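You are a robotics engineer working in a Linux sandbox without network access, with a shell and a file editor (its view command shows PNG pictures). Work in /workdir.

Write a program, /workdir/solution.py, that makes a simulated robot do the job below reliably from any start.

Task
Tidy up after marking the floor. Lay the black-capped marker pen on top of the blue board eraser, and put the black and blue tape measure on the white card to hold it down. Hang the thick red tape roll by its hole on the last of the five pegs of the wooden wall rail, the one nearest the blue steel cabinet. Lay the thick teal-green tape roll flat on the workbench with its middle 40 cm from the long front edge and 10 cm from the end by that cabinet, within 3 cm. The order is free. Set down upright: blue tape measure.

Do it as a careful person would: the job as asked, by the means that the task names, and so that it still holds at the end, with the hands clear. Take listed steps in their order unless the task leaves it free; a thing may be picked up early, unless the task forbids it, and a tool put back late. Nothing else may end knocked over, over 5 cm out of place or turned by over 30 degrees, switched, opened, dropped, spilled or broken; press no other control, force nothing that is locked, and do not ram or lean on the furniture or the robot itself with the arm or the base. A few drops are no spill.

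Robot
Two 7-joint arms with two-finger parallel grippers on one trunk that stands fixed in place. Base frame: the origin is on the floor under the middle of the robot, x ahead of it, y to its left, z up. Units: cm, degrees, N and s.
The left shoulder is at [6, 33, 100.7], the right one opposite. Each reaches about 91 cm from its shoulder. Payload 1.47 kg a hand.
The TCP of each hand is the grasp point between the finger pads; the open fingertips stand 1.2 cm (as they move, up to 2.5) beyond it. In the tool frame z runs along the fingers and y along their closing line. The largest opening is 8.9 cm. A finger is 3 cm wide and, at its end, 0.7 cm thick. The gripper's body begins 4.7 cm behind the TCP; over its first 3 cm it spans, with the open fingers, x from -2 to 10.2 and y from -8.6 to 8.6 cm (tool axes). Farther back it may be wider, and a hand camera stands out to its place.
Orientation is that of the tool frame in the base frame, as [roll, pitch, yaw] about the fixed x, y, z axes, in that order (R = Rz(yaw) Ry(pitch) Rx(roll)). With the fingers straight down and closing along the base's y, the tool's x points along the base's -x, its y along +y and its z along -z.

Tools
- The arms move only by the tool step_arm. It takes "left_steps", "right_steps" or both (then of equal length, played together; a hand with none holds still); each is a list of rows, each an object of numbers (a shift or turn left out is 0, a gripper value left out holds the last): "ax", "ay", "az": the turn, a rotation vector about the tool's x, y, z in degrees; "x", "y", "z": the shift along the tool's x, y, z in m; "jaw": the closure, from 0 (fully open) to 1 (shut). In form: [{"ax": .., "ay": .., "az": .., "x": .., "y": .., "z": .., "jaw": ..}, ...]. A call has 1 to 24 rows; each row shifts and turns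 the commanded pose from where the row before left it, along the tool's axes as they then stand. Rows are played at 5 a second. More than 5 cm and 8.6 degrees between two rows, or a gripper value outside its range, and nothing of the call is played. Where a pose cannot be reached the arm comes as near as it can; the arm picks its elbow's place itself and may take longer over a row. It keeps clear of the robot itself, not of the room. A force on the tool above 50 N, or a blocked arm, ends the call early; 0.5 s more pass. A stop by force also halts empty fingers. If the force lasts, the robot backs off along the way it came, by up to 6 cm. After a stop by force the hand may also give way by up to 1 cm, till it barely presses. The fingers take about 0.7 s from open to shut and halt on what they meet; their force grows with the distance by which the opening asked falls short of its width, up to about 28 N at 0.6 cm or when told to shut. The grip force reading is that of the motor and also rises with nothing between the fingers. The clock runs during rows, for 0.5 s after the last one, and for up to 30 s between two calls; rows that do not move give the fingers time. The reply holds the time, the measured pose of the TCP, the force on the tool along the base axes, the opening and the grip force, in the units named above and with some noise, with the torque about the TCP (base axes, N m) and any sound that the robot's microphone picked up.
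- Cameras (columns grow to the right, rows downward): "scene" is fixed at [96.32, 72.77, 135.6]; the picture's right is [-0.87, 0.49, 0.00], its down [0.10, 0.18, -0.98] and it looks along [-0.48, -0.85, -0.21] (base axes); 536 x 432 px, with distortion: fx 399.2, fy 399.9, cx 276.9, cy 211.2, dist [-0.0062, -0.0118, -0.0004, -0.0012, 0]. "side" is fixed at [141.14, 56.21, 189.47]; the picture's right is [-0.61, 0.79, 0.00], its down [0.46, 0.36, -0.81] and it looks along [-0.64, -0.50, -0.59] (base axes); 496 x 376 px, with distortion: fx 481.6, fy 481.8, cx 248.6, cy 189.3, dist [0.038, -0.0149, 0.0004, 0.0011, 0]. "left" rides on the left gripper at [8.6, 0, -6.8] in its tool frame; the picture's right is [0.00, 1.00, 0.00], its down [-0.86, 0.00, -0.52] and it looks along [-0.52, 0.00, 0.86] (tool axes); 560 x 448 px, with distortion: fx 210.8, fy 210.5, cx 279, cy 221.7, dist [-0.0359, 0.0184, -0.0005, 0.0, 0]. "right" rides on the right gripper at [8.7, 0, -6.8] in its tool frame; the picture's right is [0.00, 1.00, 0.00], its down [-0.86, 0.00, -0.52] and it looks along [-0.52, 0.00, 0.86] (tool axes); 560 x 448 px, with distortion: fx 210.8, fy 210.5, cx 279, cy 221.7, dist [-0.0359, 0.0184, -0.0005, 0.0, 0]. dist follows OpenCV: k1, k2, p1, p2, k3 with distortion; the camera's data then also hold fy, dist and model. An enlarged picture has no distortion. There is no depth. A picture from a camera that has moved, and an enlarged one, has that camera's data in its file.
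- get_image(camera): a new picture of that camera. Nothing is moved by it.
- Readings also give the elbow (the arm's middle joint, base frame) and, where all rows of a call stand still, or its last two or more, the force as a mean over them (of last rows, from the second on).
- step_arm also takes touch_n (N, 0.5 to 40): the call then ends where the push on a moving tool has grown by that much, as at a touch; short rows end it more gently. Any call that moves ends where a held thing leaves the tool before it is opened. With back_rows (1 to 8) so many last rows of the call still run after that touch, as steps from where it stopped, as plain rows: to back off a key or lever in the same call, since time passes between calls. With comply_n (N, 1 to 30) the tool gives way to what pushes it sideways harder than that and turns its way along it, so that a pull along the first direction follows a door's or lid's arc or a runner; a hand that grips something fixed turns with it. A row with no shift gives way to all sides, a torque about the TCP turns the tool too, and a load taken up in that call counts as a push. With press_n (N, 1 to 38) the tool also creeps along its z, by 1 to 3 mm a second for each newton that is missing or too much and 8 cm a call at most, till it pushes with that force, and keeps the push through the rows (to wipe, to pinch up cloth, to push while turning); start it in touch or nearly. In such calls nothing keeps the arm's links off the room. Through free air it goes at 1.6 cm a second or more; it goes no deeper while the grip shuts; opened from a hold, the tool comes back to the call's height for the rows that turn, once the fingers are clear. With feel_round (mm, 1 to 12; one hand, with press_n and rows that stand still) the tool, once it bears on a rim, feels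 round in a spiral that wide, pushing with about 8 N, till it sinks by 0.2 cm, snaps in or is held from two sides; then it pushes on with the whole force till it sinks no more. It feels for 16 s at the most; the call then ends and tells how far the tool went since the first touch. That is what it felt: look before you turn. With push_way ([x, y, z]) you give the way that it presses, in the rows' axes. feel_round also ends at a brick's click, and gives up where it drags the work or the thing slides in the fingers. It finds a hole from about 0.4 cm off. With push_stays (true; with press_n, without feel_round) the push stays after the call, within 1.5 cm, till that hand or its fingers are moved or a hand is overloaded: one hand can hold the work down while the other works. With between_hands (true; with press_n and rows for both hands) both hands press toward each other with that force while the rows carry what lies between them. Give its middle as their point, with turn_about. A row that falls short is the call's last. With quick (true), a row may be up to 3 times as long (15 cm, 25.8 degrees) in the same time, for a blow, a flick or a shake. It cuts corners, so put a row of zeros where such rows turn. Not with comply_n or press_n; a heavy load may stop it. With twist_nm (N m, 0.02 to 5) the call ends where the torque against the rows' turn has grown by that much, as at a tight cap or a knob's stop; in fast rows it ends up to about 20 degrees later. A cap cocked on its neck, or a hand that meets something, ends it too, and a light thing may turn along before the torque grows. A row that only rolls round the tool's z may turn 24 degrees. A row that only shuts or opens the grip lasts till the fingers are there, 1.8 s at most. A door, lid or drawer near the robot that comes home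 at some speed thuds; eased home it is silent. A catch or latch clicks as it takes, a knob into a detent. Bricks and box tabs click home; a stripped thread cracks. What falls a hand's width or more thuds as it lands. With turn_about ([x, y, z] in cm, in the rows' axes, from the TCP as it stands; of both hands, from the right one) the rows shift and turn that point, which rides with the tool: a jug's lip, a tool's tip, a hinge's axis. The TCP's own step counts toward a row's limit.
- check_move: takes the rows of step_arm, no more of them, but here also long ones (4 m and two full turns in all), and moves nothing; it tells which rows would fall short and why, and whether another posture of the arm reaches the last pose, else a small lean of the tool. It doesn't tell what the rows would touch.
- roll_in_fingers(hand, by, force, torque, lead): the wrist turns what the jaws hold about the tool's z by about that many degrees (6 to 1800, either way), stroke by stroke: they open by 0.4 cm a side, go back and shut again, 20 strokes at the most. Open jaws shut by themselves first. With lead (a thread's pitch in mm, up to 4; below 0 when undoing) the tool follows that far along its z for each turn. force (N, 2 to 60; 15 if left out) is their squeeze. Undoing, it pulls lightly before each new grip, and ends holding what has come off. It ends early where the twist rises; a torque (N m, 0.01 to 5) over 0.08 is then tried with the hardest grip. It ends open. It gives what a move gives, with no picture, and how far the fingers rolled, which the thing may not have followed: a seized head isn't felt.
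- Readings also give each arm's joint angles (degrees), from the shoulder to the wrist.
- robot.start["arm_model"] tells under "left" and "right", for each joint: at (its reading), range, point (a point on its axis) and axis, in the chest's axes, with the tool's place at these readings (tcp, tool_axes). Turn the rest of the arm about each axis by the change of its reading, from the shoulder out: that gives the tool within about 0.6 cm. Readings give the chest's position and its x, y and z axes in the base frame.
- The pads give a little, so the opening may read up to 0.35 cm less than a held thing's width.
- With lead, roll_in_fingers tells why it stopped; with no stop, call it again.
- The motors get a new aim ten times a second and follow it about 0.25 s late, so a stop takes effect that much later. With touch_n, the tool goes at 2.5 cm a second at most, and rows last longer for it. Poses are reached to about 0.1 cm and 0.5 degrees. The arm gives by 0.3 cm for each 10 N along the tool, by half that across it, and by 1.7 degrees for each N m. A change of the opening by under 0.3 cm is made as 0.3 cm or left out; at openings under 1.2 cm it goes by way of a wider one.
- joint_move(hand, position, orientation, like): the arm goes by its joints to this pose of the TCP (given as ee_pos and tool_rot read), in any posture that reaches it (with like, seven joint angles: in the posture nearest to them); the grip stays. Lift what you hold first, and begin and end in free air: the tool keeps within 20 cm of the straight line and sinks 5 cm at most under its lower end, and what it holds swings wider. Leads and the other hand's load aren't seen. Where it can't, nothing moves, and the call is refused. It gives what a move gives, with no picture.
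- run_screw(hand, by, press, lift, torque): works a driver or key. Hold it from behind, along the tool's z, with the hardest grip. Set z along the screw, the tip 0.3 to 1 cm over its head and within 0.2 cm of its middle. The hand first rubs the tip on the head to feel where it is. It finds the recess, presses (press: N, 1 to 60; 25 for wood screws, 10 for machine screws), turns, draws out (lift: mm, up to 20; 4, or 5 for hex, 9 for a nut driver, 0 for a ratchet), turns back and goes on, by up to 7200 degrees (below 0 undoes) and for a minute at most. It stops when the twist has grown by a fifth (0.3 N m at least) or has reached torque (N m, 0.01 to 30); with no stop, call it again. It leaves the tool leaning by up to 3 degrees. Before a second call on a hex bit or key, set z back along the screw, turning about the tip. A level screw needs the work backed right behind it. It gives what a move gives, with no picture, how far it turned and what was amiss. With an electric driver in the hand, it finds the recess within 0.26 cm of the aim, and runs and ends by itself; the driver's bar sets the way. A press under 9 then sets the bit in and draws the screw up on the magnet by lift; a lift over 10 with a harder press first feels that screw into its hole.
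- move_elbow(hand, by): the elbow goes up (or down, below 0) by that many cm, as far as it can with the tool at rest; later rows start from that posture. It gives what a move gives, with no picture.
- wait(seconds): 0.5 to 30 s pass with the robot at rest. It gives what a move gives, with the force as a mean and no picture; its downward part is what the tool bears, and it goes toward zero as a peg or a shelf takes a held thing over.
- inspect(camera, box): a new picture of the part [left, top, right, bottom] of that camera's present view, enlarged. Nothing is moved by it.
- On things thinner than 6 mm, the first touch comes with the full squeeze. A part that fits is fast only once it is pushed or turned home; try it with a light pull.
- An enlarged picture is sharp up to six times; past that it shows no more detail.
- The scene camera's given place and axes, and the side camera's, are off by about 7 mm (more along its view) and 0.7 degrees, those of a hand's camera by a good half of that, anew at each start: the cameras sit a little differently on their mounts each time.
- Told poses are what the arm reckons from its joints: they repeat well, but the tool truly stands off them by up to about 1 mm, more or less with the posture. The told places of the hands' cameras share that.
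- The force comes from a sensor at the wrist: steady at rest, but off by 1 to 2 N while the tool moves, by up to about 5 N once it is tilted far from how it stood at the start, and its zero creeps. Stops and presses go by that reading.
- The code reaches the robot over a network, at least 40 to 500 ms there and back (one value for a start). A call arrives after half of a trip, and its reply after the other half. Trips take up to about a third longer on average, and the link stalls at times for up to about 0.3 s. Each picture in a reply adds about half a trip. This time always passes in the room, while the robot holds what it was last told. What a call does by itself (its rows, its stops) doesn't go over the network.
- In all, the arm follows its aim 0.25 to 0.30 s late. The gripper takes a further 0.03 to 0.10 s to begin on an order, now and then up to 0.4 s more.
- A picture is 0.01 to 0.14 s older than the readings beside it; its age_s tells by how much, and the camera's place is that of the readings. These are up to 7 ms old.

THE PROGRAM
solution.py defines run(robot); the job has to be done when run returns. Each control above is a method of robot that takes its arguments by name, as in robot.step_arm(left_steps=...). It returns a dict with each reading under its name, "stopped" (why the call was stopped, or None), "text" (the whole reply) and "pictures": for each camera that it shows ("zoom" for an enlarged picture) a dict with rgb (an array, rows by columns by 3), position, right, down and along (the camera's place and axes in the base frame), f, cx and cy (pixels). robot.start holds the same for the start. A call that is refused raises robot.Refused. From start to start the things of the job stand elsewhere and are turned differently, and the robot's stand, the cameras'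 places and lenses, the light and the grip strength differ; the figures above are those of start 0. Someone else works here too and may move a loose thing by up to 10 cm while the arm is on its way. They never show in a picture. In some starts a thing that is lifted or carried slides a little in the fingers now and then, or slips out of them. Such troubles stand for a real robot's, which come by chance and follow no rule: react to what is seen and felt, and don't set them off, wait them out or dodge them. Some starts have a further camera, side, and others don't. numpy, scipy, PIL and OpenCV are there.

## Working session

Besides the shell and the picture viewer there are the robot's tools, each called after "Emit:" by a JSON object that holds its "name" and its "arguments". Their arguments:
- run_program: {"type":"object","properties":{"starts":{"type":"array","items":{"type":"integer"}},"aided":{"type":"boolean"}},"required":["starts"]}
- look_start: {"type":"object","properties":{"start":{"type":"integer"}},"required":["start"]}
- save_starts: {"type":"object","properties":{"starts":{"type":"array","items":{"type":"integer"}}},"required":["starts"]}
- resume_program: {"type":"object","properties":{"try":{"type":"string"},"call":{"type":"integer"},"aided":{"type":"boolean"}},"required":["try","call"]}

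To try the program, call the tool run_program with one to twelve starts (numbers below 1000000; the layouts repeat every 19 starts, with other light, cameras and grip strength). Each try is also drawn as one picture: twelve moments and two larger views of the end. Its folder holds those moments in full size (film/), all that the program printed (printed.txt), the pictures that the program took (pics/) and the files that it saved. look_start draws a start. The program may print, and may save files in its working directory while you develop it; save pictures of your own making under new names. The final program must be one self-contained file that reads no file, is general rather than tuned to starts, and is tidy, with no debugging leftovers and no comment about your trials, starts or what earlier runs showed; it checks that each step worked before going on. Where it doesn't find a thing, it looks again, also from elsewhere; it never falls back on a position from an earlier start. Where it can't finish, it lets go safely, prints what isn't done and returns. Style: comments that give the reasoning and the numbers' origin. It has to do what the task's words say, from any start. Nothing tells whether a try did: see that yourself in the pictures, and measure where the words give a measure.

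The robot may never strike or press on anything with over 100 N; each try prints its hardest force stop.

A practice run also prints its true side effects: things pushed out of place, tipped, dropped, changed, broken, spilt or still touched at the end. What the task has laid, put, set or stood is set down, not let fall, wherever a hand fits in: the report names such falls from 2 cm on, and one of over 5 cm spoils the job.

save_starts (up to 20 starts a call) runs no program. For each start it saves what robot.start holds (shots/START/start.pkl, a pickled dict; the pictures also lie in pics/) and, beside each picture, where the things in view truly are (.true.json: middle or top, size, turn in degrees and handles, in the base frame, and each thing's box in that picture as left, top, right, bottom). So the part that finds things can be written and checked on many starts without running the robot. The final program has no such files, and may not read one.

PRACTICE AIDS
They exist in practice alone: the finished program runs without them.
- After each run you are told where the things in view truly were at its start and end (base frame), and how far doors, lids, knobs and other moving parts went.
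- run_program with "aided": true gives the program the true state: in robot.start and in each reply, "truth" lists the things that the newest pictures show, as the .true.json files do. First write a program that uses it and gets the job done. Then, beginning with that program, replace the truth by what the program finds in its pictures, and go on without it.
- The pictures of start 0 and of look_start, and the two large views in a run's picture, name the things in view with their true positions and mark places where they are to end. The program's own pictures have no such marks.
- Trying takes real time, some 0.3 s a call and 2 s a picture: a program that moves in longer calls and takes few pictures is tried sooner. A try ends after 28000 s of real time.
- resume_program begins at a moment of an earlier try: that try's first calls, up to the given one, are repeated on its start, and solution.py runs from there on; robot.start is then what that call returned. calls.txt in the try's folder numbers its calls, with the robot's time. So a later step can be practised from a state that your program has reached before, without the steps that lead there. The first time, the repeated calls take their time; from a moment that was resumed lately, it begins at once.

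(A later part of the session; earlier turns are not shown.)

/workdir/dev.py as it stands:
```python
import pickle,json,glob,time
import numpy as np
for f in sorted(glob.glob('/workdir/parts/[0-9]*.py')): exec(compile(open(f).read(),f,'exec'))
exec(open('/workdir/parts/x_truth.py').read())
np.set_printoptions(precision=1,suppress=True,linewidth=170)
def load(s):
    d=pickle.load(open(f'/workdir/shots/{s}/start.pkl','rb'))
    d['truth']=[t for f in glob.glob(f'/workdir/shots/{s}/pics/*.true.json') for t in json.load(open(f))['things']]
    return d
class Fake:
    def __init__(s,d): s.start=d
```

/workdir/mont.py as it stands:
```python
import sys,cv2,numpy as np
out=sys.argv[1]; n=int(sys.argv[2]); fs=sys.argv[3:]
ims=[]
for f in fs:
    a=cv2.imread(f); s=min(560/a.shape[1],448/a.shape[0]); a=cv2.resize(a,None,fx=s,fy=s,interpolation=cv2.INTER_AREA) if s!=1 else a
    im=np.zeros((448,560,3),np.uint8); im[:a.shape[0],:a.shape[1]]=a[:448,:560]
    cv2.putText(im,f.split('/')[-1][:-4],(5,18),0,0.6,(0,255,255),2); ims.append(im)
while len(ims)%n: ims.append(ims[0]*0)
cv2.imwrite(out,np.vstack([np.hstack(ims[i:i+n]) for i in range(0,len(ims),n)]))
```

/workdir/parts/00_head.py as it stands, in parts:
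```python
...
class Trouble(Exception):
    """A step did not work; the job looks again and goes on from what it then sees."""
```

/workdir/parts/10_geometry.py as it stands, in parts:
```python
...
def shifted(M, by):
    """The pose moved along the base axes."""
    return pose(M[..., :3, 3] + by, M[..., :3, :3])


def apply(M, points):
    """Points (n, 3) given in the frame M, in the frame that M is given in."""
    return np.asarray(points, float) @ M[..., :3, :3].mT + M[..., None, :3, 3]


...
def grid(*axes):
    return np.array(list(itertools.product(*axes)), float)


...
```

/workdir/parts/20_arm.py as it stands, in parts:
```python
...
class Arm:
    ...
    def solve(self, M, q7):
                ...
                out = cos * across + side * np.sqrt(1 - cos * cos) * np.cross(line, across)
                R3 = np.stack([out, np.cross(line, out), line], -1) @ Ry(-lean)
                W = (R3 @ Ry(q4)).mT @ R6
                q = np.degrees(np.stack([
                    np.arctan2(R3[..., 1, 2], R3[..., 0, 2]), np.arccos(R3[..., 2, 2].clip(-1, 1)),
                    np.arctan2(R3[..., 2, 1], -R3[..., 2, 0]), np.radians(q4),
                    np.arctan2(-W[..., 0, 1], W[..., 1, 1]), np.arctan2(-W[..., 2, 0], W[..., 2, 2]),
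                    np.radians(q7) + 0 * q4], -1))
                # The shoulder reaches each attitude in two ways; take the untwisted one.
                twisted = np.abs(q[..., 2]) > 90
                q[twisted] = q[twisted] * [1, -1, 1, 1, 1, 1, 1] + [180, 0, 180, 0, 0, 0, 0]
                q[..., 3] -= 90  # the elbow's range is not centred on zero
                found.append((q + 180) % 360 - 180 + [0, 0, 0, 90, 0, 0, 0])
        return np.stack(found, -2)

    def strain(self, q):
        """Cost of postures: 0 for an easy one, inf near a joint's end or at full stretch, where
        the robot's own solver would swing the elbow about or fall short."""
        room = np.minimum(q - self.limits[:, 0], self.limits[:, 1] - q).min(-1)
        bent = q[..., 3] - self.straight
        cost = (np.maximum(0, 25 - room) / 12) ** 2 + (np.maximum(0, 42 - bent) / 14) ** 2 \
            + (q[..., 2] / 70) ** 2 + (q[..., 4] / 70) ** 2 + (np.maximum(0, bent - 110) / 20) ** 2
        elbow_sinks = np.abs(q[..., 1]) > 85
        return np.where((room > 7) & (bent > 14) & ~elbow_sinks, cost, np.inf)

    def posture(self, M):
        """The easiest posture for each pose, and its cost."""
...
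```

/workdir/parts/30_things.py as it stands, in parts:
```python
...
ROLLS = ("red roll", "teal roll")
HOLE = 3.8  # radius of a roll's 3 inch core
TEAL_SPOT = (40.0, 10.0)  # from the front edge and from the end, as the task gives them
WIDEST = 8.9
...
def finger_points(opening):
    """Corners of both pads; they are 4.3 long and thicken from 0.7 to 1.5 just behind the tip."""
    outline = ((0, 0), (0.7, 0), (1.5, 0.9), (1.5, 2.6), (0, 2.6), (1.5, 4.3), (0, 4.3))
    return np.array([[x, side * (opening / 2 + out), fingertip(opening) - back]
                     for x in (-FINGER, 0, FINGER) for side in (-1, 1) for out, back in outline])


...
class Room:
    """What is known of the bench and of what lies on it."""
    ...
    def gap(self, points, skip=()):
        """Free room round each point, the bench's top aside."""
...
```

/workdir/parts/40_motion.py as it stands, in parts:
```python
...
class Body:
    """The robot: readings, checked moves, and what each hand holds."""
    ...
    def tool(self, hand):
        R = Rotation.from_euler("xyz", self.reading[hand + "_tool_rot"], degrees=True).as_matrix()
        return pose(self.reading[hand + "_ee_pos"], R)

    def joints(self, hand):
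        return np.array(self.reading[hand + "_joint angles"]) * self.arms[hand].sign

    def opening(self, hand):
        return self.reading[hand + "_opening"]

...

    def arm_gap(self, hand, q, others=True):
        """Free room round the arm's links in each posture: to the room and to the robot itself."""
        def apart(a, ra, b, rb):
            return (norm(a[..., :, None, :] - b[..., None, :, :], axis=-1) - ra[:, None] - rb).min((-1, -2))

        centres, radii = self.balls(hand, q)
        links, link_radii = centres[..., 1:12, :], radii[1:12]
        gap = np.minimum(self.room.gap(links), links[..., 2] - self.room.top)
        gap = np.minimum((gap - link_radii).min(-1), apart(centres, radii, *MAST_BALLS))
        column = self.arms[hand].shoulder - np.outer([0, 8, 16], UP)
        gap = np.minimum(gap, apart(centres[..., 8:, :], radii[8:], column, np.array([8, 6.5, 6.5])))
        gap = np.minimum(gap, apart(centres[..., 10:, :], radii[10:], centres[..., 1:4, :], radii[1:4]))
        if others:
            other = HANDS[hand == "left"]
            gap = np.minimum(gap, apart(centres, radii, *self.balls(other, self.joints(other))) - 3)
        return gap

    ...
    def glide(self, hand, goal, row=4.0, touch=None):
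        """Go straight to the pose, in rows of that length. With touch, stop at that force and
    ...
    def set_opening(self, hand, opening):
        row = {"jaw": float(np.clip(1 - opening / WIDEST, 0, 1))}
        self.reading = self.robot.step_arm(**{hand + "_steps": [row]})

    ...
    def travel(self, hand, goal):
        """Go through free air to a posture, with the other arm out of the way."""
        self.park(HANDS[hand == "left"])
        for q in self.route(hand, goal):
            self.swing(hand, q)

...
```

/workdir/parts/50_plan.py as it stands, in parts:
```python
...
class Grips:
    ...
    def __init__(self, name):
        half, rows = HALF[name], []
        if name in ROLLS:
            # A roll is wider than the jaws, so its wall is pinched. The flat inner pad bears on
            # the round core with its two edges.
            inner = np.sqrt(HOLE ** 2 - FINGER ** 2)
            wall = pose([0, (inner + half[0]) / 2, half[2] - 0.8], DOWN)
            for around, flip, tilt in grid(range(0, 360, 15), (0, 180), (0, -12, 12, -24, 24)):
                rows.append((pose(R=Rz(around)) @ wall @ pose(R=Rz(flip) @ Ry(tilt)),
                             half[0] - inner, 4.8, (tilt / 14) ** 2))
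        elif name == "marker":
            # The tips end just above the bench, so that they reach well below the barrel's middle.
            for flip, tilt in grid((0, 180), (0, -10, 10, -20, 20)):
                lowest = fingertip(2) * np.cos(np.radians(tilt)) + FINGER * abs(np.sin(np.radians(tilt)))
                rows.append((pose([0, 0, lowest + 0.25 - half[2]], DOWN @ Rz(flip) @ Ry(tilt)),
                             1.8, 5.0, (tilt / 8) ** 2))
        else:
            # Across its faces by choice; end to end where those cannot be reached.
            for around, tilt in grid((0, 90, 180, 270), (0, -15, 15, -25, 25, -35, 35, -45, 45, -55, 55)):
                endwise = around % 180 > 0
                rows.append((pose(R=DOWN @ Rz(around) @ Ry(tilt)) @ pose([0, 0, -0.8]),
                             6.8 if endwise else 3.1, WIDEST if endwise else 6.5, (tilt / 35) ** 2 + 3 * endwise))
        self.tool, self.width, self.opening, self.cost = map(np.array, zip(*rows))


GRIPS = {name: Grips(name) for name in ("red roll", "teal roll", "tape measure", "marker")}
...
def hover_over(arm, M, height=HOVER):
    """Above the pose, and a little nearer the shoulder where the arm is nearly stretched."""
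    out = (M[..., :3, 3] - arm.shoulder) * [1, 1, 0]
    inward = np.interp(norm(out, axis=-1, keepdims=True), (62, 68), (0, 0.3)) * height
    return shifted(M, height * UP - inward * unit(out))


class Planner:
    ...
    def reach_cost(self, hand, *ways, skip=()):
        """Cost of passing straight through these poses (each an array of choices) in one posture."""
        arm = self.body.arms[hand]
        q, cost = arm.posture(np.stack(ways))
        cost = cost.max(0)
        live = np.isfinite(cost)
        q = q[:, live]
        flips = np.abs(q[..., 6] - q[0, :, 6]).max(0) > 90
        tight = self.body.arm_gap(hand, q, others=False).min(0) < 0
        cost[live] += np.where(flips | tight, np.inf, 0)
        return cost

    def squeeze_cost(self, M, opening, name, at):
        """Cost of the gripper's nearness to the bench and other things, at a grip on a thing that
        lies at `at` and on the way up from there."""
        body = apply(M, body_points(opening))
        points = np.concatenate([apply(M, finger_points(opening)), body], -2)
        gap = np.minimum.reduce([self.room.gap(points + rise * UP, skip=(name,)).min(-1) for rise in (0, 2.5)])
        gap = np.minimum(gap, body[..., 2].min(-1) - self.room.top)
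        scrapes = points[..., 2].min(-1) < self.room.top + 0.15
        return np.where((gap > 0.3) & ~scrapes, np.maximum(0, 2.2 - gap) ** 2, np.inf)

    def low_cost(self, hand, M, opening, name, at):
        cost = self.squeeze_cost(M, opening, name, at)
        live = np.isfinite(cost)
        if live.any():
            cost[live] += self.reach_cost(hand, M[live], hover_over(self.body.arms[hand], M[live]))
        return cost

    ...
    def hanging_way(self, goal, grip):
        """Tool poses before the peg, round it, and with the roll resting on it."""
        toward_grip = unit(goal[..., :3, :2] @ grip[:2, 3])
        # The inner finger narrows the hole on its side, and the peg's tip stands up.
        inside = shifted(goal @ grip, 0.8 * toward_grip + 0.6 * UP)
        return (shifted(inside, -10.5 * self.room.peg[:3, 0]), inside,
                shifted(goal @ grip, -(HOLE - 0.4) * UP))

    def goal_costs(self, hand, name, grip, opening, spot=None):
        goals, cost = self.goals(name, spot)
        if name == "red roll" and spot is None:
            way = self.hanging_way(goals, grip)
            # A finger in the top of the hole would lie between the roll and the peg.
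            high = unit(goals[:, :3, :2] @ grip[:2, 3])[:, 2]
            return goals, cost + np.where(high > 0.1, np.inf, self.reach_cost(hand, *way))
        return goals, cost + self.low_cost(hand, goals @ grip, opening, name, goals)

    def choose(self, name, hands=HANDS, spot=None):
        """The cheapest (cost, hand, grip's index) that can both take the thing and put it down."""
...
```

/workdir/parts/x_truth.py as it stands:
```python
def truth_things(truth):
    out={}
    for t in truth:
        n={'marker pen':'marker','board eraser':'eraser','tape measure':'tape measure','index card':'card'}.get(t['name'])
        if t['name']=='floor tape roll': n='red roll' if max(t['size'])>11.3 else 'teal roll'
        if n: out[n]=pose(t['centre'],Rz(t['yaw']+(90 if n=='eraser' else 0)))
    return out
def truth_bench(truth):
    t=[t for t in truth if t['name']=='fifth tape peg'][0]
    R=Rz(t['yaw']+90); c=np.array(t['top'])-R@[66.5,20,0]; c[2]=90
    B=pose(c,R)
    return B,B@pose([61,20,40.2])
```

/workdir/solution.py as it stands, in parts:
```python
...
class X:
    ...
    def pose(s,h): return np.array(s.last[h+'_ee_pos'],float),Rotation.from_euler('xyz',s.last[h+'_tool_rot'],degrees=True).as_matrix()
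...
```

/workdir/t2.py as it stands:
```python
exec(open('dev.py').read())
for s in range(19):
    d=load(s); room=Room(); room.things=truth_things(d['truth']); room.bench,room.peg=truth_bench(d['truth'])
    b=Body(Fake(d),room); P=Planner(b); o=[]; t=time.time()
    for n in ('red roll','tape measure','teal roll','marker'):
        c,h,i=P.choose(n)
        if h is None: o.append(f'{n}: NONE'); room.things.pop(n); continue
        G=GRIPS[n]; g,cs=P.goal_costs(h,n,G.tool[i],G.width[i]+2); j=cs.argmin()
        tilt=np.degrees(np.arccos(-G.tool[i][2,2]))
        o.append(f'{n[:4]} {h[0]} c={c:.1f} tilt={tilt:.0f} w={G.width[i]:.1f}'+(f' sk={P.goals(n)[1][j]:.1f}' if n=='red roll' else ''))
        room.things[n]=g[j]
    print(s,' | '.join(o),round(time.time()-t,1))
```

```bash
cd /workdir; cat > t3.py <<'E'
exec(open('dev.py').read())
def proj(c,P):
    d=np.atleast_2d(P)-c['position']; v=np.stack([d@c['right'],d@c['down'],d@c['along']],-1)
    K=np.array([[c['f'],0,c['cx']],[0,c.get('fy',c['f']),c['cy']],[0,0,1]])
    return cv2.projectPoints(v,np.zeros(3),np.zeros(3),K,np.array(c.get('dist',[0]*5),float))[0][:,0]
ims=[]
for s,cam in [(1,'scene'),(5,'side'),(4,'scene'),(2,'scene')]:
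    d=load(s); B,peg=truth_bench(d['truth']); c=d['pictures'][cam]
    pts=apply(B,[[72,20,40.2],[61,20,40.2],[60,20,41.2],[72,40,40.2],[61,40,40.2],[60,40,41.2],[72,0,43.7],[72,0,36.7]])
    uv=proj(c,pts); x0,y0=np.maximum(uv[:6].mean(0)-[70,60],0).astype(int)
    im=cv2.resize(c['rgb'][y0:y0+120,x0:x0+140],None,fx=4,fy=4,interpolation=cv2.INTER_CUBIC)
    for p in uv: cv2.circle(im,tuple(((p-[x0,y0]+.5)*4-.5).astype(int)),2,(0,255,0),-1)
    ims.append(im)
cv2.imwrite('v/p.png',np.hstack(ims)[:,:,::-1])
d=load(18); room=Room(); room.things=truth_things(d['truth']); room.bench,room.peg=truth_bench(d['truth'])
b=Body(Fake(d),room); P=Planner(b); A=b.arms['right']
goals,cost=P.goals('red roll'); G=GRIPS['red roll']
for i in range(10):
    way=np.stack(P.hanging_way(goals,G.tool[i])); q,c=A.posture(way); c=c.max(0)+cost; j=c.argmin()
    print(i,round(c[j],1),cost[j].round(1),q[:,j].round(0).tolist(),b.arm_gap('right',q[:,j],False))
E
python3 t3.py
```

```text
0 3.3 0.4 [[-122.0, -79.0, 69.0, 71.0, 41.0, 31.0, 70.0], [34.0, 57.0, -69.0, 46.0, -21.0, 30.0, 101.0], [38.0, 60.0, -74.0, 52.0, -19.0, 26.0, 104.0]] [ 1.2 -0.9 -0.8]
1 2.1 0.4 [[47.0, 32.0, -47.0, 72.0, -63.0, 29.0, 149.0], [33.0, 52.0, -59.0, 51.0, -17.0, 20.0, 121.0], [37.0, 54.0, -64.0, 57.0, -15.0, 16.0, 124.0]] [ 2.2 -1.1 -1.1]
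2 2.6 0.4 [[-121.0, -79.0, 70.0, 76.0, 22.0, 19.0, 56.0], [-143.0, -74.0, 76.0, 51.0, 18.0, 21.0, 63.0], [-141.0, -79.0, 75.0, 57.0, 16.0, 19.0, 67.0]] [ 1.4 -1.2 -1.1]
3 1.4 0.4 [[53.0, 32.0, -59.0, 79.0, -32.0, 12.0, 123.0], [25.0, 43.0, -39.0, 55.0, -15.0, 14.0, 104.0], [29.0, 45.0, -45.0, 61.0, -14.0, 9.0, 107.0]] [ 2.1 -2.1 -2. ]
4 1.7 0.4 [[-123.0, -82.0, 67.0, 82.0, 3.0, 3.0, 64.0], [-145.0, -79.0, 69.0, 57.0, 7.0, 6.0, 66.0], [-143.0, -85.0, 66.0, 62.0, 7.0, 5.0, 71.0]] [ 0.8 -2.3 -2.8]
5 3.3 0.4 [[-122.0, -79.0, 69.0, 71.0, 41.0, 31.0, -110.0], [34.0, 57.0, -69.0, 46.0, -21.0, 30.0, -79.0], [38.0, 60.0, -74.0, 52.0, -19.0, 26.0, -76.0]] [ 1.2 -0.9 -0.8]
6 2.6 0.4 [[-121.0, -79.0, 70.0, 76.0, 22.0, 19.0, -124.0], [-143.0, -74.0, 76.0, 51.0, 18.0, 21.0, -117.0], [-141.0, -79.0, 75.0, 57.0, 16.0, 19.0, -113.0]] [ 1.4 -1.2 -1.1]
7 2.1 0.4 [[47.0, 32.0, -47.0, 72.0, -63.0, 29.0, -31.0], [33.0, 52.0, -59.0, 51.0, -17.0, 20.0, -59.0], [37.0, 54.0, -64.0, 57.0, -15.0, 16.0, -56.0]] [ 2.2 -1.1 -1.1]
8 1.7 0.4 [[-123.0, -82.0, 67.0, 82.0, 3.0, 3.0, -116.0], [-145.0, -79.0, 69.0, 57.0, 7.0, 6.0, -114.0], [-143.0, -85.0, 66.0, 62.0, 7.0, 5.0, -109.0]] [ 0.8 -2.3 -2.8]
9 1.4 0.4 [[53.0, 32.0, -59.0, 79.0, -32.0, 12.0, -57.0], [25.0, 43.0, -39.0, 55.0, -15.0, 14.0, -76.0], [29.0, 45.0, -45.0, 61.0, -14.0, 9.0, -73.0]] [ 2.1 -2.1 -2. ]
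```

View /workdir/v/p.png

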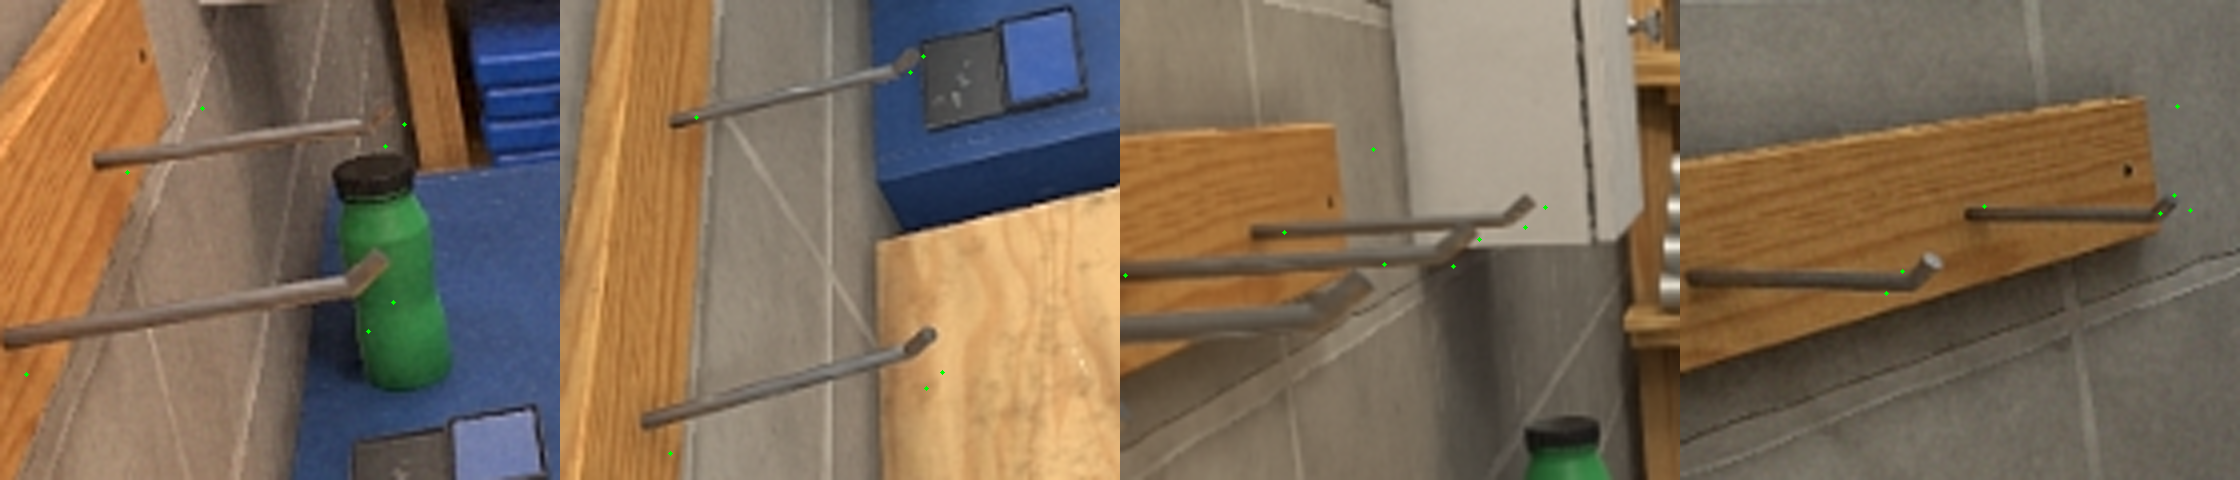

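```bash
cd /workdir; python3 - <<'E'
import re
def sub(f,a,b):
    s=open(f).read(); assert s.count(a)==1,(f,a,s.count(a)); open(f,'w').write(s.replace(a,b))
sub('parts/40_motion.py','def arm_gap(self, hand, q, others=True):','def arm_gap(self, hand, q, others=True, skip=()):')
sub('parts/40_motion.py','np.minimum(self.room.gap(links), links','np.minimum(self.room.gap(links, skip), links')
sub('parts/50_plan.py','flips = np.abs(q[..., 6] - q[0, :, 6]).max(0) > 90','flips = np.abs(q - q[0]).max((0, 2)) > 90')
sub('parts/50_plan.py','arm_gap(hand, q, others=False)','arm_gap(hand, q, others=False, skip=skip)')
sub('parts/50_plan.py','self.reach_cost(hand, *way))','self.reach_cost(hand, *way, skip=("rail and pegs",)))')
sub('parts/50_plan.py','''def squeeze_cost(self, M, opening, name, at):
        """Cost of the gripper's nearness to the bench and other things, at a grip on a thing that
        lies at `at` and on the way up from there."""''','''def squeeze_cost(self, M, opening, skip):
        """Cost of the gripper's nearness to the bench and other things, at a grip and on the way up."""''')
sub('parts/50_plan.py','skip=(name,)).min(-1)','skip).min(-1)')
sub('parts/50_plan.py','''def low_cost(self, hand, M, opening, name, at):
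        cost = self.squeeze_cost(M, opening, name, at)''','''def low_cost(self, hand, M, opening, skip):
        cost = self.squeeze_cost(M, opening, skip)''')
sub('parts/50_plan.py','goals @ grip, opening, name, goals)','goals @ grip, opening, (name, BEARER.get(name)))')
sub('parts/50_plan.py','opening, name, at)\n            to_put','opening, (name,))\n            to_put')
sub('parts/50_plan.py','''for flip, tilt in grid((0, 180), (0, -10, 10, -20, 20)):''','''for flip, tilt, opening, along in grid((0, 180), (0, -10, 10, -20, 20), (5.0, 3.4), (0, -2.5, 2.5)):''')
sub('parts/50_plan.py','pose([0, 0, lowest','pose([along, 0, lowest')
sub('parts/50_plan.py','1.8, 5.0, (tilt / 8) ** 2))','1.8, opening, (tilt / 8) ** 2 + abs(along) + 1.5 * (opening < 5)))')
sub('parts/30_things.py','HOLE = 3.8','BEARER = {"marker": "eraser", "tape measure": "card"}\nHOLE = 3.8')
sub('parts/20_arm.py','''+ (np.maximum(0, bent - 110) / 20) ** 2
        elbow_sinks = np.abs(q[..., 1]) > 85''','''+ (np.maximum(0, bent - 110) / 20) ** 2
        elbow_sinks = np.abs(q[..., 1]) > 76''')
sub('parts/x_truth.py','[61,20,40.2]','[61.7,20,40.2]')
E
python3 t2.py
cat > parts/x_job0.py <<'E'
class Job:
    def __init__(s, robot):
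        s.room=Room(); s.body=Body(robot,s.room); s.plan=Planner(s.body); s.robot=robot
        t=robot.start['truth']; s.room.things=truth_things(t); s.room.bench,s.room.peg=truth_bench(t)
        s.raw={}
    def see(s,tag,name=None,hand=None):
        r=s.body.reading
        new=truth_things(r['truth'])
        for n,M in new.items():
            old=s.room.things.get(n)
            if old is not None and n!=name and norm(old[:3,3]-M[:3,3])>0.3: print('   !! MOVED',n,old[:3,3],'->',M[:3,3],'at',tag)
            if not any(n==h[0] for h in s.body.held.values()): s.room.things[n]=M
        if name:
            t=[t for t in r['truth'] if list(truth_things([t]))==[name]]
            if t:
                loc=inv(s.body.tool(hand))@new[name]
                print(f"  {r['time_s']:.0f}s {tag:8s} tcp {s.body.tool(hand)[:3,3].round(1)} obj {t[0]['centre']} yaw {t[0]['yaw']} tilt {t[0]['tilt']} in-hand {loc[:3,3].round(1)} op {s.body.opening(hand)} F {r[hand+'_ft_force']} q {s.body.joints(hand).round()}", r['stopped'] or '', [l for l in r['text'].split('\n') if 'ound' in l or 'hear' in l] or '')
    def move(s,name):
        b,room=s.body,s.room; G=GRIPS[name]
        for k in range(4):
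            cost,hand,i=s.plan.choose(name)
            if hand is None: raise Trouble('no plan')
            arm=b.arms[hand]; at=room.things[name].copy()
            M=at@G.tool[i]; H=hover_over(arm,M)
            print(name,hand,round(cost,1),'grip',i)
            b.travel(hand,arm.posture(H)[0]); b.set_opening(hand,G.opening[i]); s.see('hover',name,hand)
            if norm(room.things[name][:3,3]-at[:3,3])<0.5: break
            print('   !! MOVED own',at[:3,3],room.things[name][:3,3])
        t=b.glide(hand,M,touch=8); s.see('down',name,hand)
        if t: 
            b.glide(hand,H); raise Trouble('touched')
        b.set_opening(hand,0); s.see('shut',name,hand)
        if abs(b.opening(hand)-G.width[i])>0.6:
            b.set_opening(hand,G.opening[i]); b.glide(hand,H); raise Trouble('bad grip')
        b.held[hand]=(name,inv(G.tool[i]),b.opening(hand)); room.things.pop(name)
        b.glide(hand,H,row=2); s.see('lifted',name,hand)
        for k in range(3):
            goals,costs=s.plan.goal_costs(hand,name,G.tool[i],G.width[i]+2)
            if name=='red roll':
                way=s.plan.hanging_way(goals,G.tool[i]); firsts=way[0]
            else: firsts=hover_over(arm,goals@G.tool[i])
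            qs=arm.posture(firsts)[0]
            j=np.nanargmin(costs+np.abs(qs-b.joints(hand)).max(1)/200)
            before=room.things[BEARER.get(name,'card')].copy()
            if name=='red roll':
                pre=shifted(firsts[j],-9*room.peg[:3,0]); b.travel(hand,arm.posture(pre)[0]); s.see('pre',name,hand); b.glide(hand,firsts[j])
            else: b.travel(hand,qs[j])
            s.see('over',name,hand)
            if norm(before-room.things[BEARER.get(name,'card')])<0.3: break
        s.robot.get_image(camera=hand)
        if name=='red roll':
            t=b.glide(hand,way[1][j],touch=5); s.see('in',name,hand)
            b.glide(hand,shifted(way[2][j],1.5*UP),touch=4); s.see('mid',name,hand)
            t=b.glide(hand,shifted(way[2][j],-1.5*UP),row=0.15,touch=3); s.see('rest',name,hand)
            b.held.pop(hand); b.set_opening(hand,G.width[i]+2); s.see('open',name,hand)
            s.robot.get_image(camera=hand)
            b.glide(hand,b.tool(hand)@pose([0,0,-6]),row=1.5); s.see('back',name,hand)
            b.glide(hand,shifted(b.tool(hand),-9*room.peg[:3,0])); s.see('away',name,hand)
            s.robot.get_image(camera=hand)
        else:
            M=goals[j]@G.tool[i]
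            b.glide(hand,shifted(M,2*UP),touch=4); s.see('near',name,hand)
            t=b.glide(hand,shifted(M,-1*UP),row=0.15,touch=3); s.see('rest',name,hand)
            b.held.pop(hand); b.set_opening(hand,min(G.width[i]+2,WIDEST)); s.see('open',name,hand)
            b.glide(hand,hover_over(arm,b.tool(hand)),row=2); s.see('away',name,hand)
def run(robot):
    np.set_printoptions(precision=1,suppress=True,linewidth=170)
    job=Job(robot)
    for name in ('red roll','tape measure','teal roll','marker'):
        for k in range(3):
            try: job.move(name); break
            except Trouble as e:
                print('   !! TROUBLE',e); b=job.body
                for h in HANDS: job.see('trouble',name,h)
                b.reading=robot.wait(seconds=2); job.see('later',name,h); robot.get_image(camera='scene')
                if b.held or job.room.things[name][2,3]<80: return
E
cat parts/[0-5]*.py parts/x_truth.py parts/x_job0.py > solution.py
```

```text
0 red  r c=2.0 tilt=12 w=2.3 sk=0.0 | tape r c=0.6 tilt=25 w=3.1 | teal r c=0.0 tilt=0 w=2.0 | mark l c=0.0 tilt=0 w=1.8 0.5
1 red  r c=2.0 tilt=12 w=2.3 sk=0.0 | tape l c=0.3 tilt=15 w=3.1 | teal r c=0.1 tilt=0 w=2.0 | mark r c=0.0 tilt=0 w=1.8 0.5
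2 red  l c=0.0 tilt=0 w=2.3 sk=0.0 | tape l c=0.0 tilt=0 w=3.1 | teal l c=0.9 tilt=0 w=2.0 | mark r c=3.5 tilt=10 w=1.8 0.3
3 red  r c=2.0 tilt=12 w=2.3 sk=0.0 | tape l c=0.2 tilt=15 w=3.1 | teal r c=0.8 tilt=12 w=2.0 | mark l c=0.0 tilt=0 w=1.8 0.5
4 red  r c=1.4 tilt=0 w=2.3 sk=0.0 | tape r c=0.3 tilt=15 w=3.1 | teal r c=0.0 tilt=0 w=2.0 | mark r c=0.1 tilt=0 w=1.8 0.6
5 red  r c=1.4 tilt=0 w=2.3 sk=0.0 | tape r c=0.9 tilt=25 w=3.1 | teal r c=0.0 tilt=0 w=2.0 | mark r c=0.0 tilt=0 w=1.8 0.4
6 red  r c=2.0 tilt=12 w=2.3 sk=0.0 | tape r c=1.7 tilt=35 w=3.1 | teal r c=0.0 tilt=0 w=2.0 | mark l c=0.0 tilt=0 w=1.8 0.5
7 red  r c=1.4 tilt=0 w=2.3 sk=0.0 | tape r c=0.2 tilt=15 w=3.1 | teal r c=0.0 tilt=0 w=2.0 | marker: NONE 0.5
8 red  r c=2.5 tilt=12 w=2.3 sk=0.4 | tape l c=4.1 tilt=35 w=3.1 | teal r c=0.0 tilt=0 w=2.0 | mark r c=0.0 tilt=0 w=1.8 0.5
9 red  l c=0.0 tilt=0 w=2.3 sk=0.0 | tape l c=2.8 tilt=0 w=3.1 | teal l c=0.0 tilt=0 w=2.0 | mark r c=0.6 tilt=0 w=1.8 0.3
10 red  r c=2.5 tilt=12 w=2.3 sk=0.4 | tape l c=0.5 tilt=25 w=3.1 | teal r c=0.3 tilt=0 w=2.0 | mark r c=1.5 tilt=0 w=1.8 0.4
11 red  r c=2.0 tilt=12 w=2.3 sk=0.0 | tape l c=0.9 tilt=25 w=3.1 | teal r c=0.0 tilt=0 w=2.0 | mark r c=0.0 tilt=0 w=1.8 0.4
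12 red  l c=0.0 tilt=0 w=2.3 sk=0.0 | tape l c=0.0 tilt=0 w=3.1 | teal l c=0.5 tilt=0 w=2.0 | mark l c=3.8 tilt=0 w=1.8 0.3
13 red  l c=0.0 tilt=0 w=2.3 sk=0.0 | tape l c=0.0 tilt=0 w=3.1 | teal l c=0.0 tilt=0 w=2.0 | mark r c=2.2 tilt=10 w=1.8 0.3
14 red  r c=2.5 tilt=12 w=2.3 sk=0.4 | tape r c=0.6 tilt=25 w=3.1 | teal r c=0.0 tilt=0 w=2.0 | mark l c=1.8 tilt=0 w=1.8 0.4
15 red  r c=2.5 tilt=12 w=2.3 sk=0.4 | tape r c=3.5 tilt=25 w=6.8 | teal r c=0.0 tilt=0 w=2.0 | mark r c=0.0 tilt=0 w=1.8 0.4
16 red  l c=0.0 tilt=0 w=2.3 sk=0.0 | tape l c=0.0 tilt=0 w=3.1 | teal l c=0.0 tilt=0 w=2.0 | mark r c=0.6 tilt=0 w=1.8 0.3
17 red  l c=0.2 tilt=0 w=2.3 sk=0.0 | tape l c=0.8 tilt=0 w=3.1 | teal l c=0.7 tilt=0 w=2.0 | mark l c=5.1 tilt=0 w=1.8 0.3
18 red  r c=3.5 tilt=12 w=2.3 sk=0.4 | tape l c=2.5 tilt=35 w=3.1 | teal r c=0.7 tilt=12 w=2.0 | mark r c=0.0 tilt=0 w=1.8 0.5
```

Emit:
{"name": "run_program", "arguments": {"starts": [0], "aided": true}}

```text
start 0: the program ran to its end; ended at 128 s after 57 calls; force stops 0; side effects: none; picture: runs/005_start0/film.png
truly, at the start (base frame, cm): marker pen middle [38.2, 1.7, 90.9], turned 46.0 degrees; board eraser middle [46.4, -5.2, 91.5], turned 135.0 degrees; tape measure middle [56.1, -22.0, 93.3], turned 176.0 degrees; index card middle [69.0, 4.9, 90.1], turned -106.0 degrees; floor tape roll middle [72.6, -16.8, 92.5], turned -172.0 degrees; fifth tape peg top [89.4, -32.9, 130.6], turned -135.0 degrees; floor tape roll middle [49.3, 11.4, 92.5], turned 128.0 degrees; workbench top top [143.2, 44.2, 90.0], turned 135.0 degrees
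truly, at the end (base frame, cm): marker pen middle [46.5, -5.3, 93.9], turned 45.0 degrees; board eraser middle [46.4, -5.2, 91.5], turned 135.0 degrees; tape measure middle [69.0, 4.9, 93.6], turned 74.0 degrees; index card middle [69.0, 4.9, 90.1], turned -106.0 degrees; floor tape roll middle [88.4, -31.8, 127.0], turned 75.0 degrees; fifth tape peg top [89.4, -32.9, 130.6], turned -135.0 degrees; floor tape roll middle [63.7, -21.7, 92.5], turned 74.0 degrees; rubber stamp middle [44.5, -37.5, 93.8], turned -135.0 degrees; lid middle [51.6, -70.0, 108.3], turned 135.0 degrees; first aid cabinet door middle [40.0, -74.1, 148.0], turned to 0.0 degrees (shut 0.0, open 105.0); drink bottle middle [51.6, -70.0, 99.4], turned 135.0 degrees
truly, parts that move: top drawer slides from 0 (shut) to 455 (open) mm: 0 at the start, 0 to 0 on the way, 0 at the end; second drawer slides from 0 (shut) to 455 (open) mm: 0 at the start, 0 to 0 on the way, 0 at the end; first aid cabinet door turns from 0 (shut) to 105 (open) degrees: 0 at the start, 0 to 0 on the way, 0 at the end
aw 75.0 tilt 0 in-hand [-0.1  4.5  1.7] op 1.97 F [-0.3, 0.1, -2.6] q [ 15.  21.   0.  91.  -0.  69. -14.]  
  94s rest     tcp [ 61.3 -17.5  94.2] obj [63.6, -21.4, 92.5] yaw 75.0 tilt 0 in-hand [0.  4.5 1.7] op 1.97 F [-0.9, -0.1, -1.2] q [ 15.  21.   0.  93.  -0.  66. -14.] stopped in row 18 (right hand): the force on the tool changed by as much as was asked; the commanded pose now lies on the row's line, as far along as the tool got 
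  96s open     tcp [ 61.3 -17.5  94.2] obj [63.7, -21.7, 92.5] yaw 74.0 tilt 0 in-hand [-0.   4.8  1.7] op 4.05 F [-0.4, 0.2, 0.4] q [ 15.  21.   0.  93.  -0.  66. -14.]  
  97s away     tcp [ 61.3 -17.4 102.2] obj [63.7, -21.7, 92.5] yaw 74.0 tilt 0 in-hand [-0.   4.9  9.7] op 4.05 F [-0.3, 0.2, -0.2] q [ 15.  20.   1.  83.  -0.  78. -14.]  
marker left 0.0 grip 0
  109s hover    tcp [ 38.2   1.8 100.8] obj [38.2, 1.7, 90.9] yaw 46.0 tilt 0 in-hand [ 0.  -0.1  9.8] op 5.0 F [-0.2, 0.2, -0.1] q [-41.  -5.  -3. 116.  -0.  69.  90.]  
  112s down     tcp [38.3  1.6 92.7] obj [38.2, 1.7, 90.9] yaw 46.0 tilt 0 in-hand [-0.   0.1  1.8] op 5.0 F [-0.2, 0.4, 0.1] q [-41.  -1.  -3. 125.  -0.  56.  90.]  
  114s shut     tcp [38.2  1.6 92.7] obj [38.3, 1.5, 90.9] yaw 46.0 tilt 1 in-hand [ 0.  -0.1  1.8] op 1.67 F [0.1, 0.5, 0.1] q [-41.  -1.  -3. 126.  -0.  56.  90.]  
  116s lifted   tcp [ 38.2   1.7 100.7] obj [38.3, 1.6, 98.9] yaw 46.0 tilt 1 in-hand [-0.  -0.1  1.8] op 1.67 F [-0.2, 0.3, -0.2] q [-41.  -5.  -4. 116.  -0.  69.  90.]  
  117s over     tcp [ 46.4  -5.3 103.8] obj [46.5, -5.4, 101.9] yaw 45.0 tilt 1 in-hand [ 0.  -0.2  1.9] op 1.67 F [-0.1, 0.2, -0.6] q [-40.  16.  -4.  85.   1.  79.  91.]  
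  121s near     tcp [46.4 -5.1 97.7] obj [46.5, -5.2, 95.9] yaw 45.0 tilt 1 in-hand [-0.  -0.1  1.8] op 1.67 F [0.0, 0.5, -0.2] q [-40.  16.  -4.  95.   1.  69.  90.]  
  125s rest     tcp [46.4 -5.2 95.7] obj [46.5, -5.3, 93.9] yaw 45.0 tilt 1 in-hand [ 0.1 -0.1  1.8] op 1.67 F [-0.2, 0.4, 0.4] q [-39.  17.  -4.  97.   1.  66.  91.] stopped in row 16 (left hand): the force on the tool changed by as much as was asked; the commanded pose now lies on the row's line, as far along as the tool got 
  126s open     tcp [46.4 -5.2 95.7] obj [46.5, -5.3, 93.9] yaw 45.0 tilt 0 in-hand [ 0.1 -0.1  1.8] op 3.75 F [0.2, 0.4, -0.1] q [-39.  17.  -4.  97.   1.  66.  91.]  
  128s away     tcp [ 46.4  -5.1 103.8] obj [46.5, -5.3, 93.9] yaw 45.0 tilt 0 in-hand [ 0.  -0.1  9.9] op 3.75 F [0.3, 0.2, 0.3] q [-39.  15.  -5.  86.   1.  78.  91.]
```

```bash
cd /workdir/runs/005_start0; head -26 printed.txt | cut -c1-190; cd pics; ls *.png | tr '\n' ' '; python3 /workdir/mont.py /workdir/v/m.png 3 $(ls *.png | grep -v '^000')
```

```text
red roll right 2.0 grip 2
  9s hover    tcp [ 70.8 -21.8 102.2] obj [72.6, -16.8, 92.5] yaw -172.0 tilt 0 in-hand [ 0.4 -4.7 10. ] op 4.75 F [0.3, 0.6, 0.2] q [11. 27. -1. 75.  0. 66.  2.]  
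  13s down     tcp [ 73.3 -21.4  94.2] obj [72.6, -16.8, 92.5] yaw -172.0 tilt 0 in-hand [-0.4 -4.6  1.7] op 4.75 F [0.2, 0.5, 0.3] q [10. 35. -1. 77.  0. 57.  2.]  
  14s shut     tcp [ 73.2 -21.4  94.2] obj [72.8, -16.9, 92.5] yaw -174.0 tilt 0 in-hand [-0.2 -4.5  1.7] op 2.48 F [0.0, 1.4, 0.5] q [11. 35. -1. 76.  0. 57.  2.]  
  16s lifted   tcp [ 70.9 -21.9 102.1] obj [70.5, -17.4, 100.4] yaw -174.0 tilt 0 in-hand [-0.1 -4.6  1.7] op 2.48 F [0.3, 0.4, -3.7] q [11. 28. -1. 74. -0. 66.  2.]  
  24s pre      tcp [ 69.6 -20.8 130.8] obj [74.0, -18.9, 131.0] yaw 37.0 tilt 90 in-hand [-0.2 -4.5  1.7] op 2.43 F [3.8, 0.7, -6.3] q [-98. -31. 108.  87. -80.  57. 106.]  
  26s over     tcp [ 76.1 -27.2 130.7] obj [80.4, -25.2, 130.9] yaw 35.0 tilt 90 in-hand [-0.2 -4.5  1.7] op 2.43 F [3.7, 0.3, -6.8] q [-116.  -37.  111.   78.  -76.   45.  106.]  
  31s in       tcp [ 83.4 -34.6 130.9] obj [87.8, -32.6, 131.1] yaw 35.0 tilt 90 in-hand [-0.1 -4.5  1.7] op 2.43 F [3.7, 1.3, -6.9] q [-140.  -46.  118.   59.  -66.   36.  101.]  
  33s mid      tcp [ 83.9 -34.1 128.3] obj [88.3, -32.1, 128.5] yaw 33.0 tilt 90 in-hand [-0.1 -4.5  1.7] op 2.43 F [3.8, 1.1, -6.4] q [-139.  -49.  117.   61.  -67.   36.  104.]  
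  36s rest     tcp [ 84.  -34.1 126.9] obj [88.3, -32.1, 127.1] yaw 43.0 tilt 90 in-hand [-0.2 -4.5  1.6] op 2.43 F [3.8, 1.0, -5.2] q [-139.  -48.  119.   62.  -69.   37.  107.] stopped in 
  38s open     tcp [ 84.  -34.1 126.8] obj [88.4, -31.8, 127.0] yaw 75.0 tilt 87 in-hand [-0.1 -4.8  1.5] op 4.32 F [3.6, 0.9, -3.0] q [-139.  -48.  118.   62.  -69.   37.  107.]  
  40s back     tcp [ 79.8 -29.9 125.6] obj [88.4, -31.8, 127.0] yaw 75.0 tilt 87 in-hand [-0.1 -4.8  7.5] op 4.32 F [3.8, 1.0, -3.1] q [-124.  -45.  113.   75.  -73.   41.  112.]  
  42s away     tcp [ 73.5 -23.5 125.5] obj [88.4, -31.8, 127.0] yaw 75.0 tilt 87 in-hand [-1.9 -4.8 16.3] op 4.32 F [3.6, 1.3, -3.0] q [-107.  -38.  109.   87.  -78.   50.  113.]  
tape measure right 0.6 grip 3
  49s hover    tcp [ 56.4 -22.  102. ] obj [56.1, -22.0, 93.3] yaw 176.0 tilt 1 in-hand [ 3.4 -0.   8. ] op 6.51 F [-0.6, -0.8, -0.4] q [  5.  32.   6.  63.   3. 109.  16.]  
  53s down     tcp [ 56.4 -22.   94. ] obj [56.1, -22.0, 93.3] yaw 176.0 tilt 1 in-hand [ 0.  -0.   0.8] op 6.51 F [-0.6, -0.5, -0.1] q [ 5. 32.  6. 76.  3. 96. 15.]  
  55s shut     tcp [ 56.4 -22.   94. ] obj [56.1, -22.0, 93.3] yaw 176.0 tilt 0 in-hand [ 0.  -0.   0.8] op 3.21 F [-0.9, -1.0, 0.0] q [ 5. 32.  6. 76.  3. 96. 15.]  
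  56s lifted   tcp [ 56.4 -22.  102. ] obj [56.0, -22.0, 101.3] yaw 176.0 tilt 1 in-hand [-0.  -0.   0.8] op 3.21 F [-0.6, -0.5, -3.3] q [  5.  32.   6.  64.   3. 109.  16.]  
  60s over     tcp [ 66.9   3.3 102.3] obj [67.0, 3.6, 101.6] yaw 74.0 tilt 1 in-hand [ 0.  -0.   0.8] op 3.21 F [0.8, 0.3, -3.0] q [ 17.  36.  14.  65.  11.  63. 129.]  
  63s near     tcp [68.9  4.6 96.2] obj [69.0, 4.9, 95.5] yaw 74.0 tilt 0 in-hand [ 0.  -0.   0.7] op 3.21 F [0.7, 0.4, -3.0] q [ 18.  43.  13.  64.  11.  57. 128.]  
  68s rest     tcp [68.9  4.7 94.3] obj [69.0, 4.9, 93.6] yaw 74.0 tilt 0 in-hand [ 0.1 -0.1  0.7] op 3.21 F [0.9, 0.2, -1.6] q [ 18.  44.  13.  66.  12.  54. 127.] stopped in row 17 (right 
  69s open     tcp [68.9  4.7 94.3] obj [69.0, 4.9, 93.6] yaw 74.0 tilt 1 in-hand [ 0.1 -0.1  0.7] op 5.05 F [1.0, 0.4, 0.0] q [ 18.  44.  13.  66.  12.  54. 127.]  
  70s away     tcp [ 66.8   3.4 102.3] obj [69.0, 4.9, 93.6] yaw 74.0 tilt 1 in-hand [ 1.8 -1.7  8.8] op 5.05 F [1.0, 0.6, -0.1] q [ 18.  36.  13.  66.  12.  62. 128.]  
teal roll right 0.0 grip 215
  76s hover    tcp [ 44.8  11.9 102.2] obj [49.3, 11.4, 92.5] yaw 128.0 tilt 0 in-hand [-0.   4.5  9.7] op 4.75 F [-0.2, 0.2, 0.4] q [ 48.  24.   2.  76.  -1.  80. -34.]  
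  80s down     tcp [44.8 12.  94.2] obj [49.3, 11.4, 92.5] yaw 128.0 tilt 0 in-hand [-0.   4.5  1.7] op 4.75 F [-0.2, 0.3, 0.4] q [ 47.  25.   2.  88.  -1.  67. -33.]  
000_left.png 000_right.png 000_scene.png 000_side.png 015_right.png 022_right.png 026_right.png 038_right.png 053_right.png 071_left.png 
```

View /workdir/v/m.png

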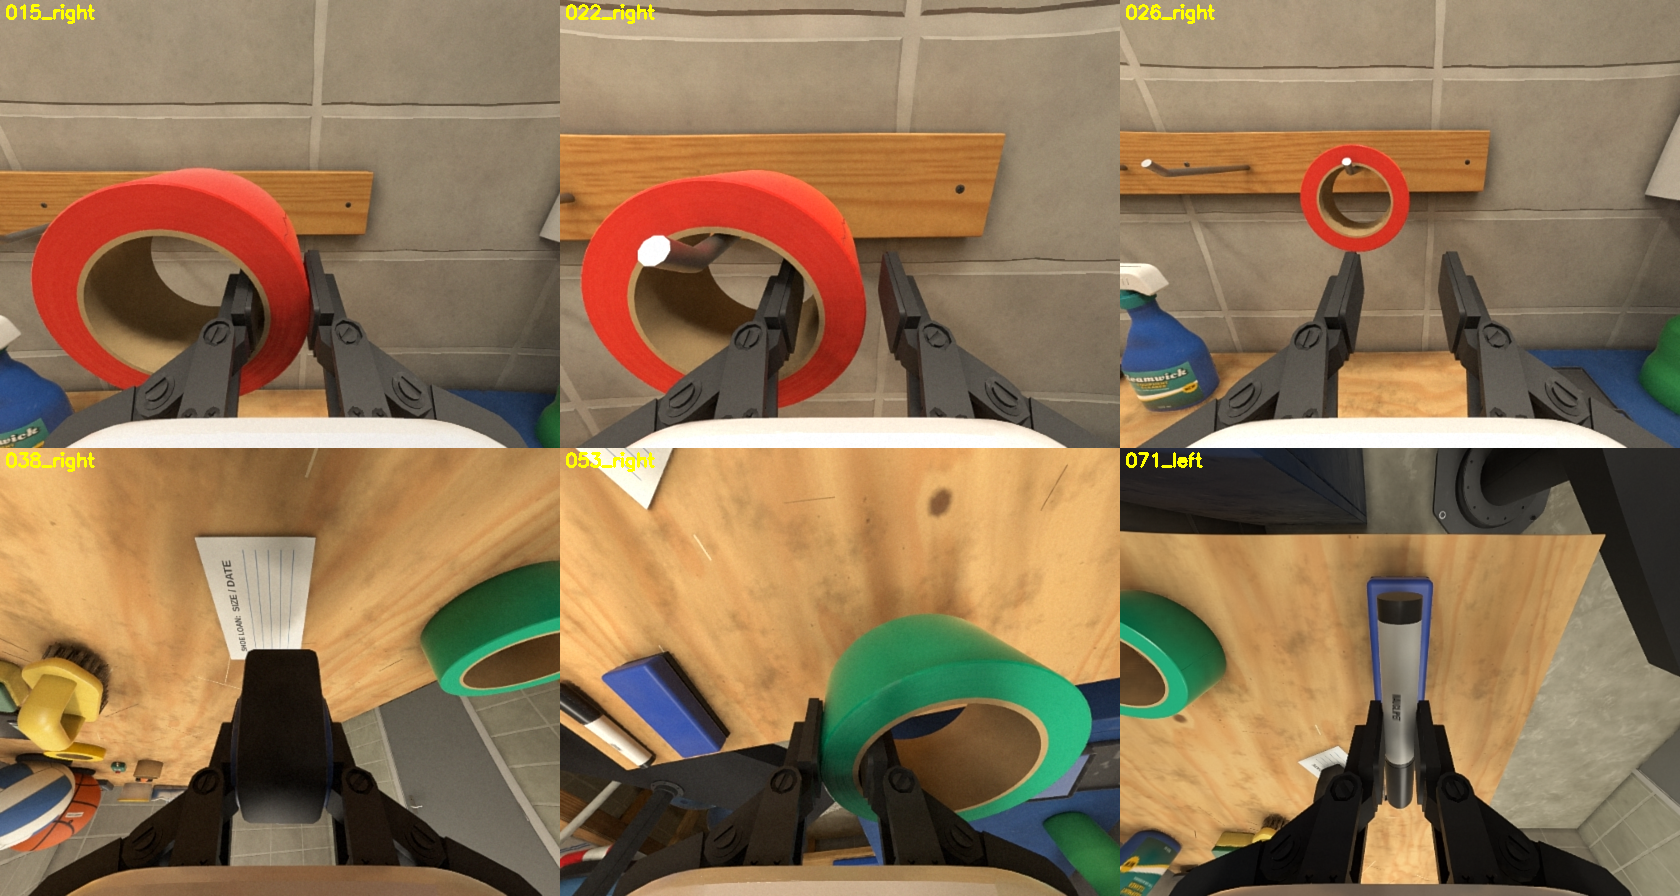

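```bash
cd /workdir; cat > sub.py <<'E'
def sub(f,a,b,n=1):
    f='/workdir/parts/'+f
    s=open(f).read(); assert s.count(a)==n,(f,a,s.count(a)); open(f,'w').write(s.replace(a,b))
E
python3 - <<'E'
from sub import sub
sub('20_arm.py','''# The shoulder reaches each attitude in two ways; take the untwisted one.
                twisted = np.abs(q[..., 2]) > 90''','''# The shoulder reaches each attitude in two ways; take the one that faces the work.
                twisted = np.abs(q[..., 2]) > 120''')
sub('x_job0.py','class Job:','''import builtins
def print(*a):
    with open('log.txt','a') as f: builtins.print(*a,file=f)
class Job:''')
sub('x_job0.py',"        s.robot.get_image(camera=hand)\n        if name","        if name")
sub('x_job0.py',"            s.robot.get_image(camera=hand)\n","",2)
sub('x_job0.py',"r['stopped'] or '',","(r['stopped'] or '')[:120].replace('the force on the tool changed by as much as was asked; the commanded pose now lies on the row','TOUCH')[:90],")
sub('x_job0.py',"b.reading=robot.wait(seconds=2); job.see('later',name,h); robot.get_image(camera='scene')","b.reading=robot.wait(seconds=2); job.see('later',name,h); [robot.get_image(camera=c) for c in ('scene','left','right')]")
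E
cat > t4.py <<'E'
exec(open('dev.py').read())
d=load(7); room=Room(); room.things=truth_things(d['truth']); room.bench,room.peg=truth_bench(d['truth'])
b=Body(Fake(d),room); P=Planner(b); G=GRIPS['marker']
M=room.things['marker']@G.tool
print(inv(room.things['marker'])@room.things['eraser'])
for i in (0,1,2,3,4,5): print(room.gap(apply(M[i],finger_points(G.opening[i])),('marker',)).min())
for h in HANDS: print(P.low_cost(h,M,3.4,('marker',))[[0,3,30,33]],P.goal_costs(h,'marker',G.tool[0],3.8)[1])
E
python3 t4.py; cat parts/[0-5]*.py parts/x_truth.py parts/x_job0.py > solution.py
```

```text
[[-1.   0.3  0.  -4. ]
 [-0.3 -1.   0.  -6.8]
 [ 0.   0.   1.   0.6]
 [ 0.   0.   0.   1. ]]
-1.007791495307314
-0.7321541394903135
-0.5591882096983243
-0.2387821385566613
0.03685521726034269
-0.3386783250447287
[inf inf inf inf] [2. 0.]
[inf inf inf inf] [0. 0.]
```

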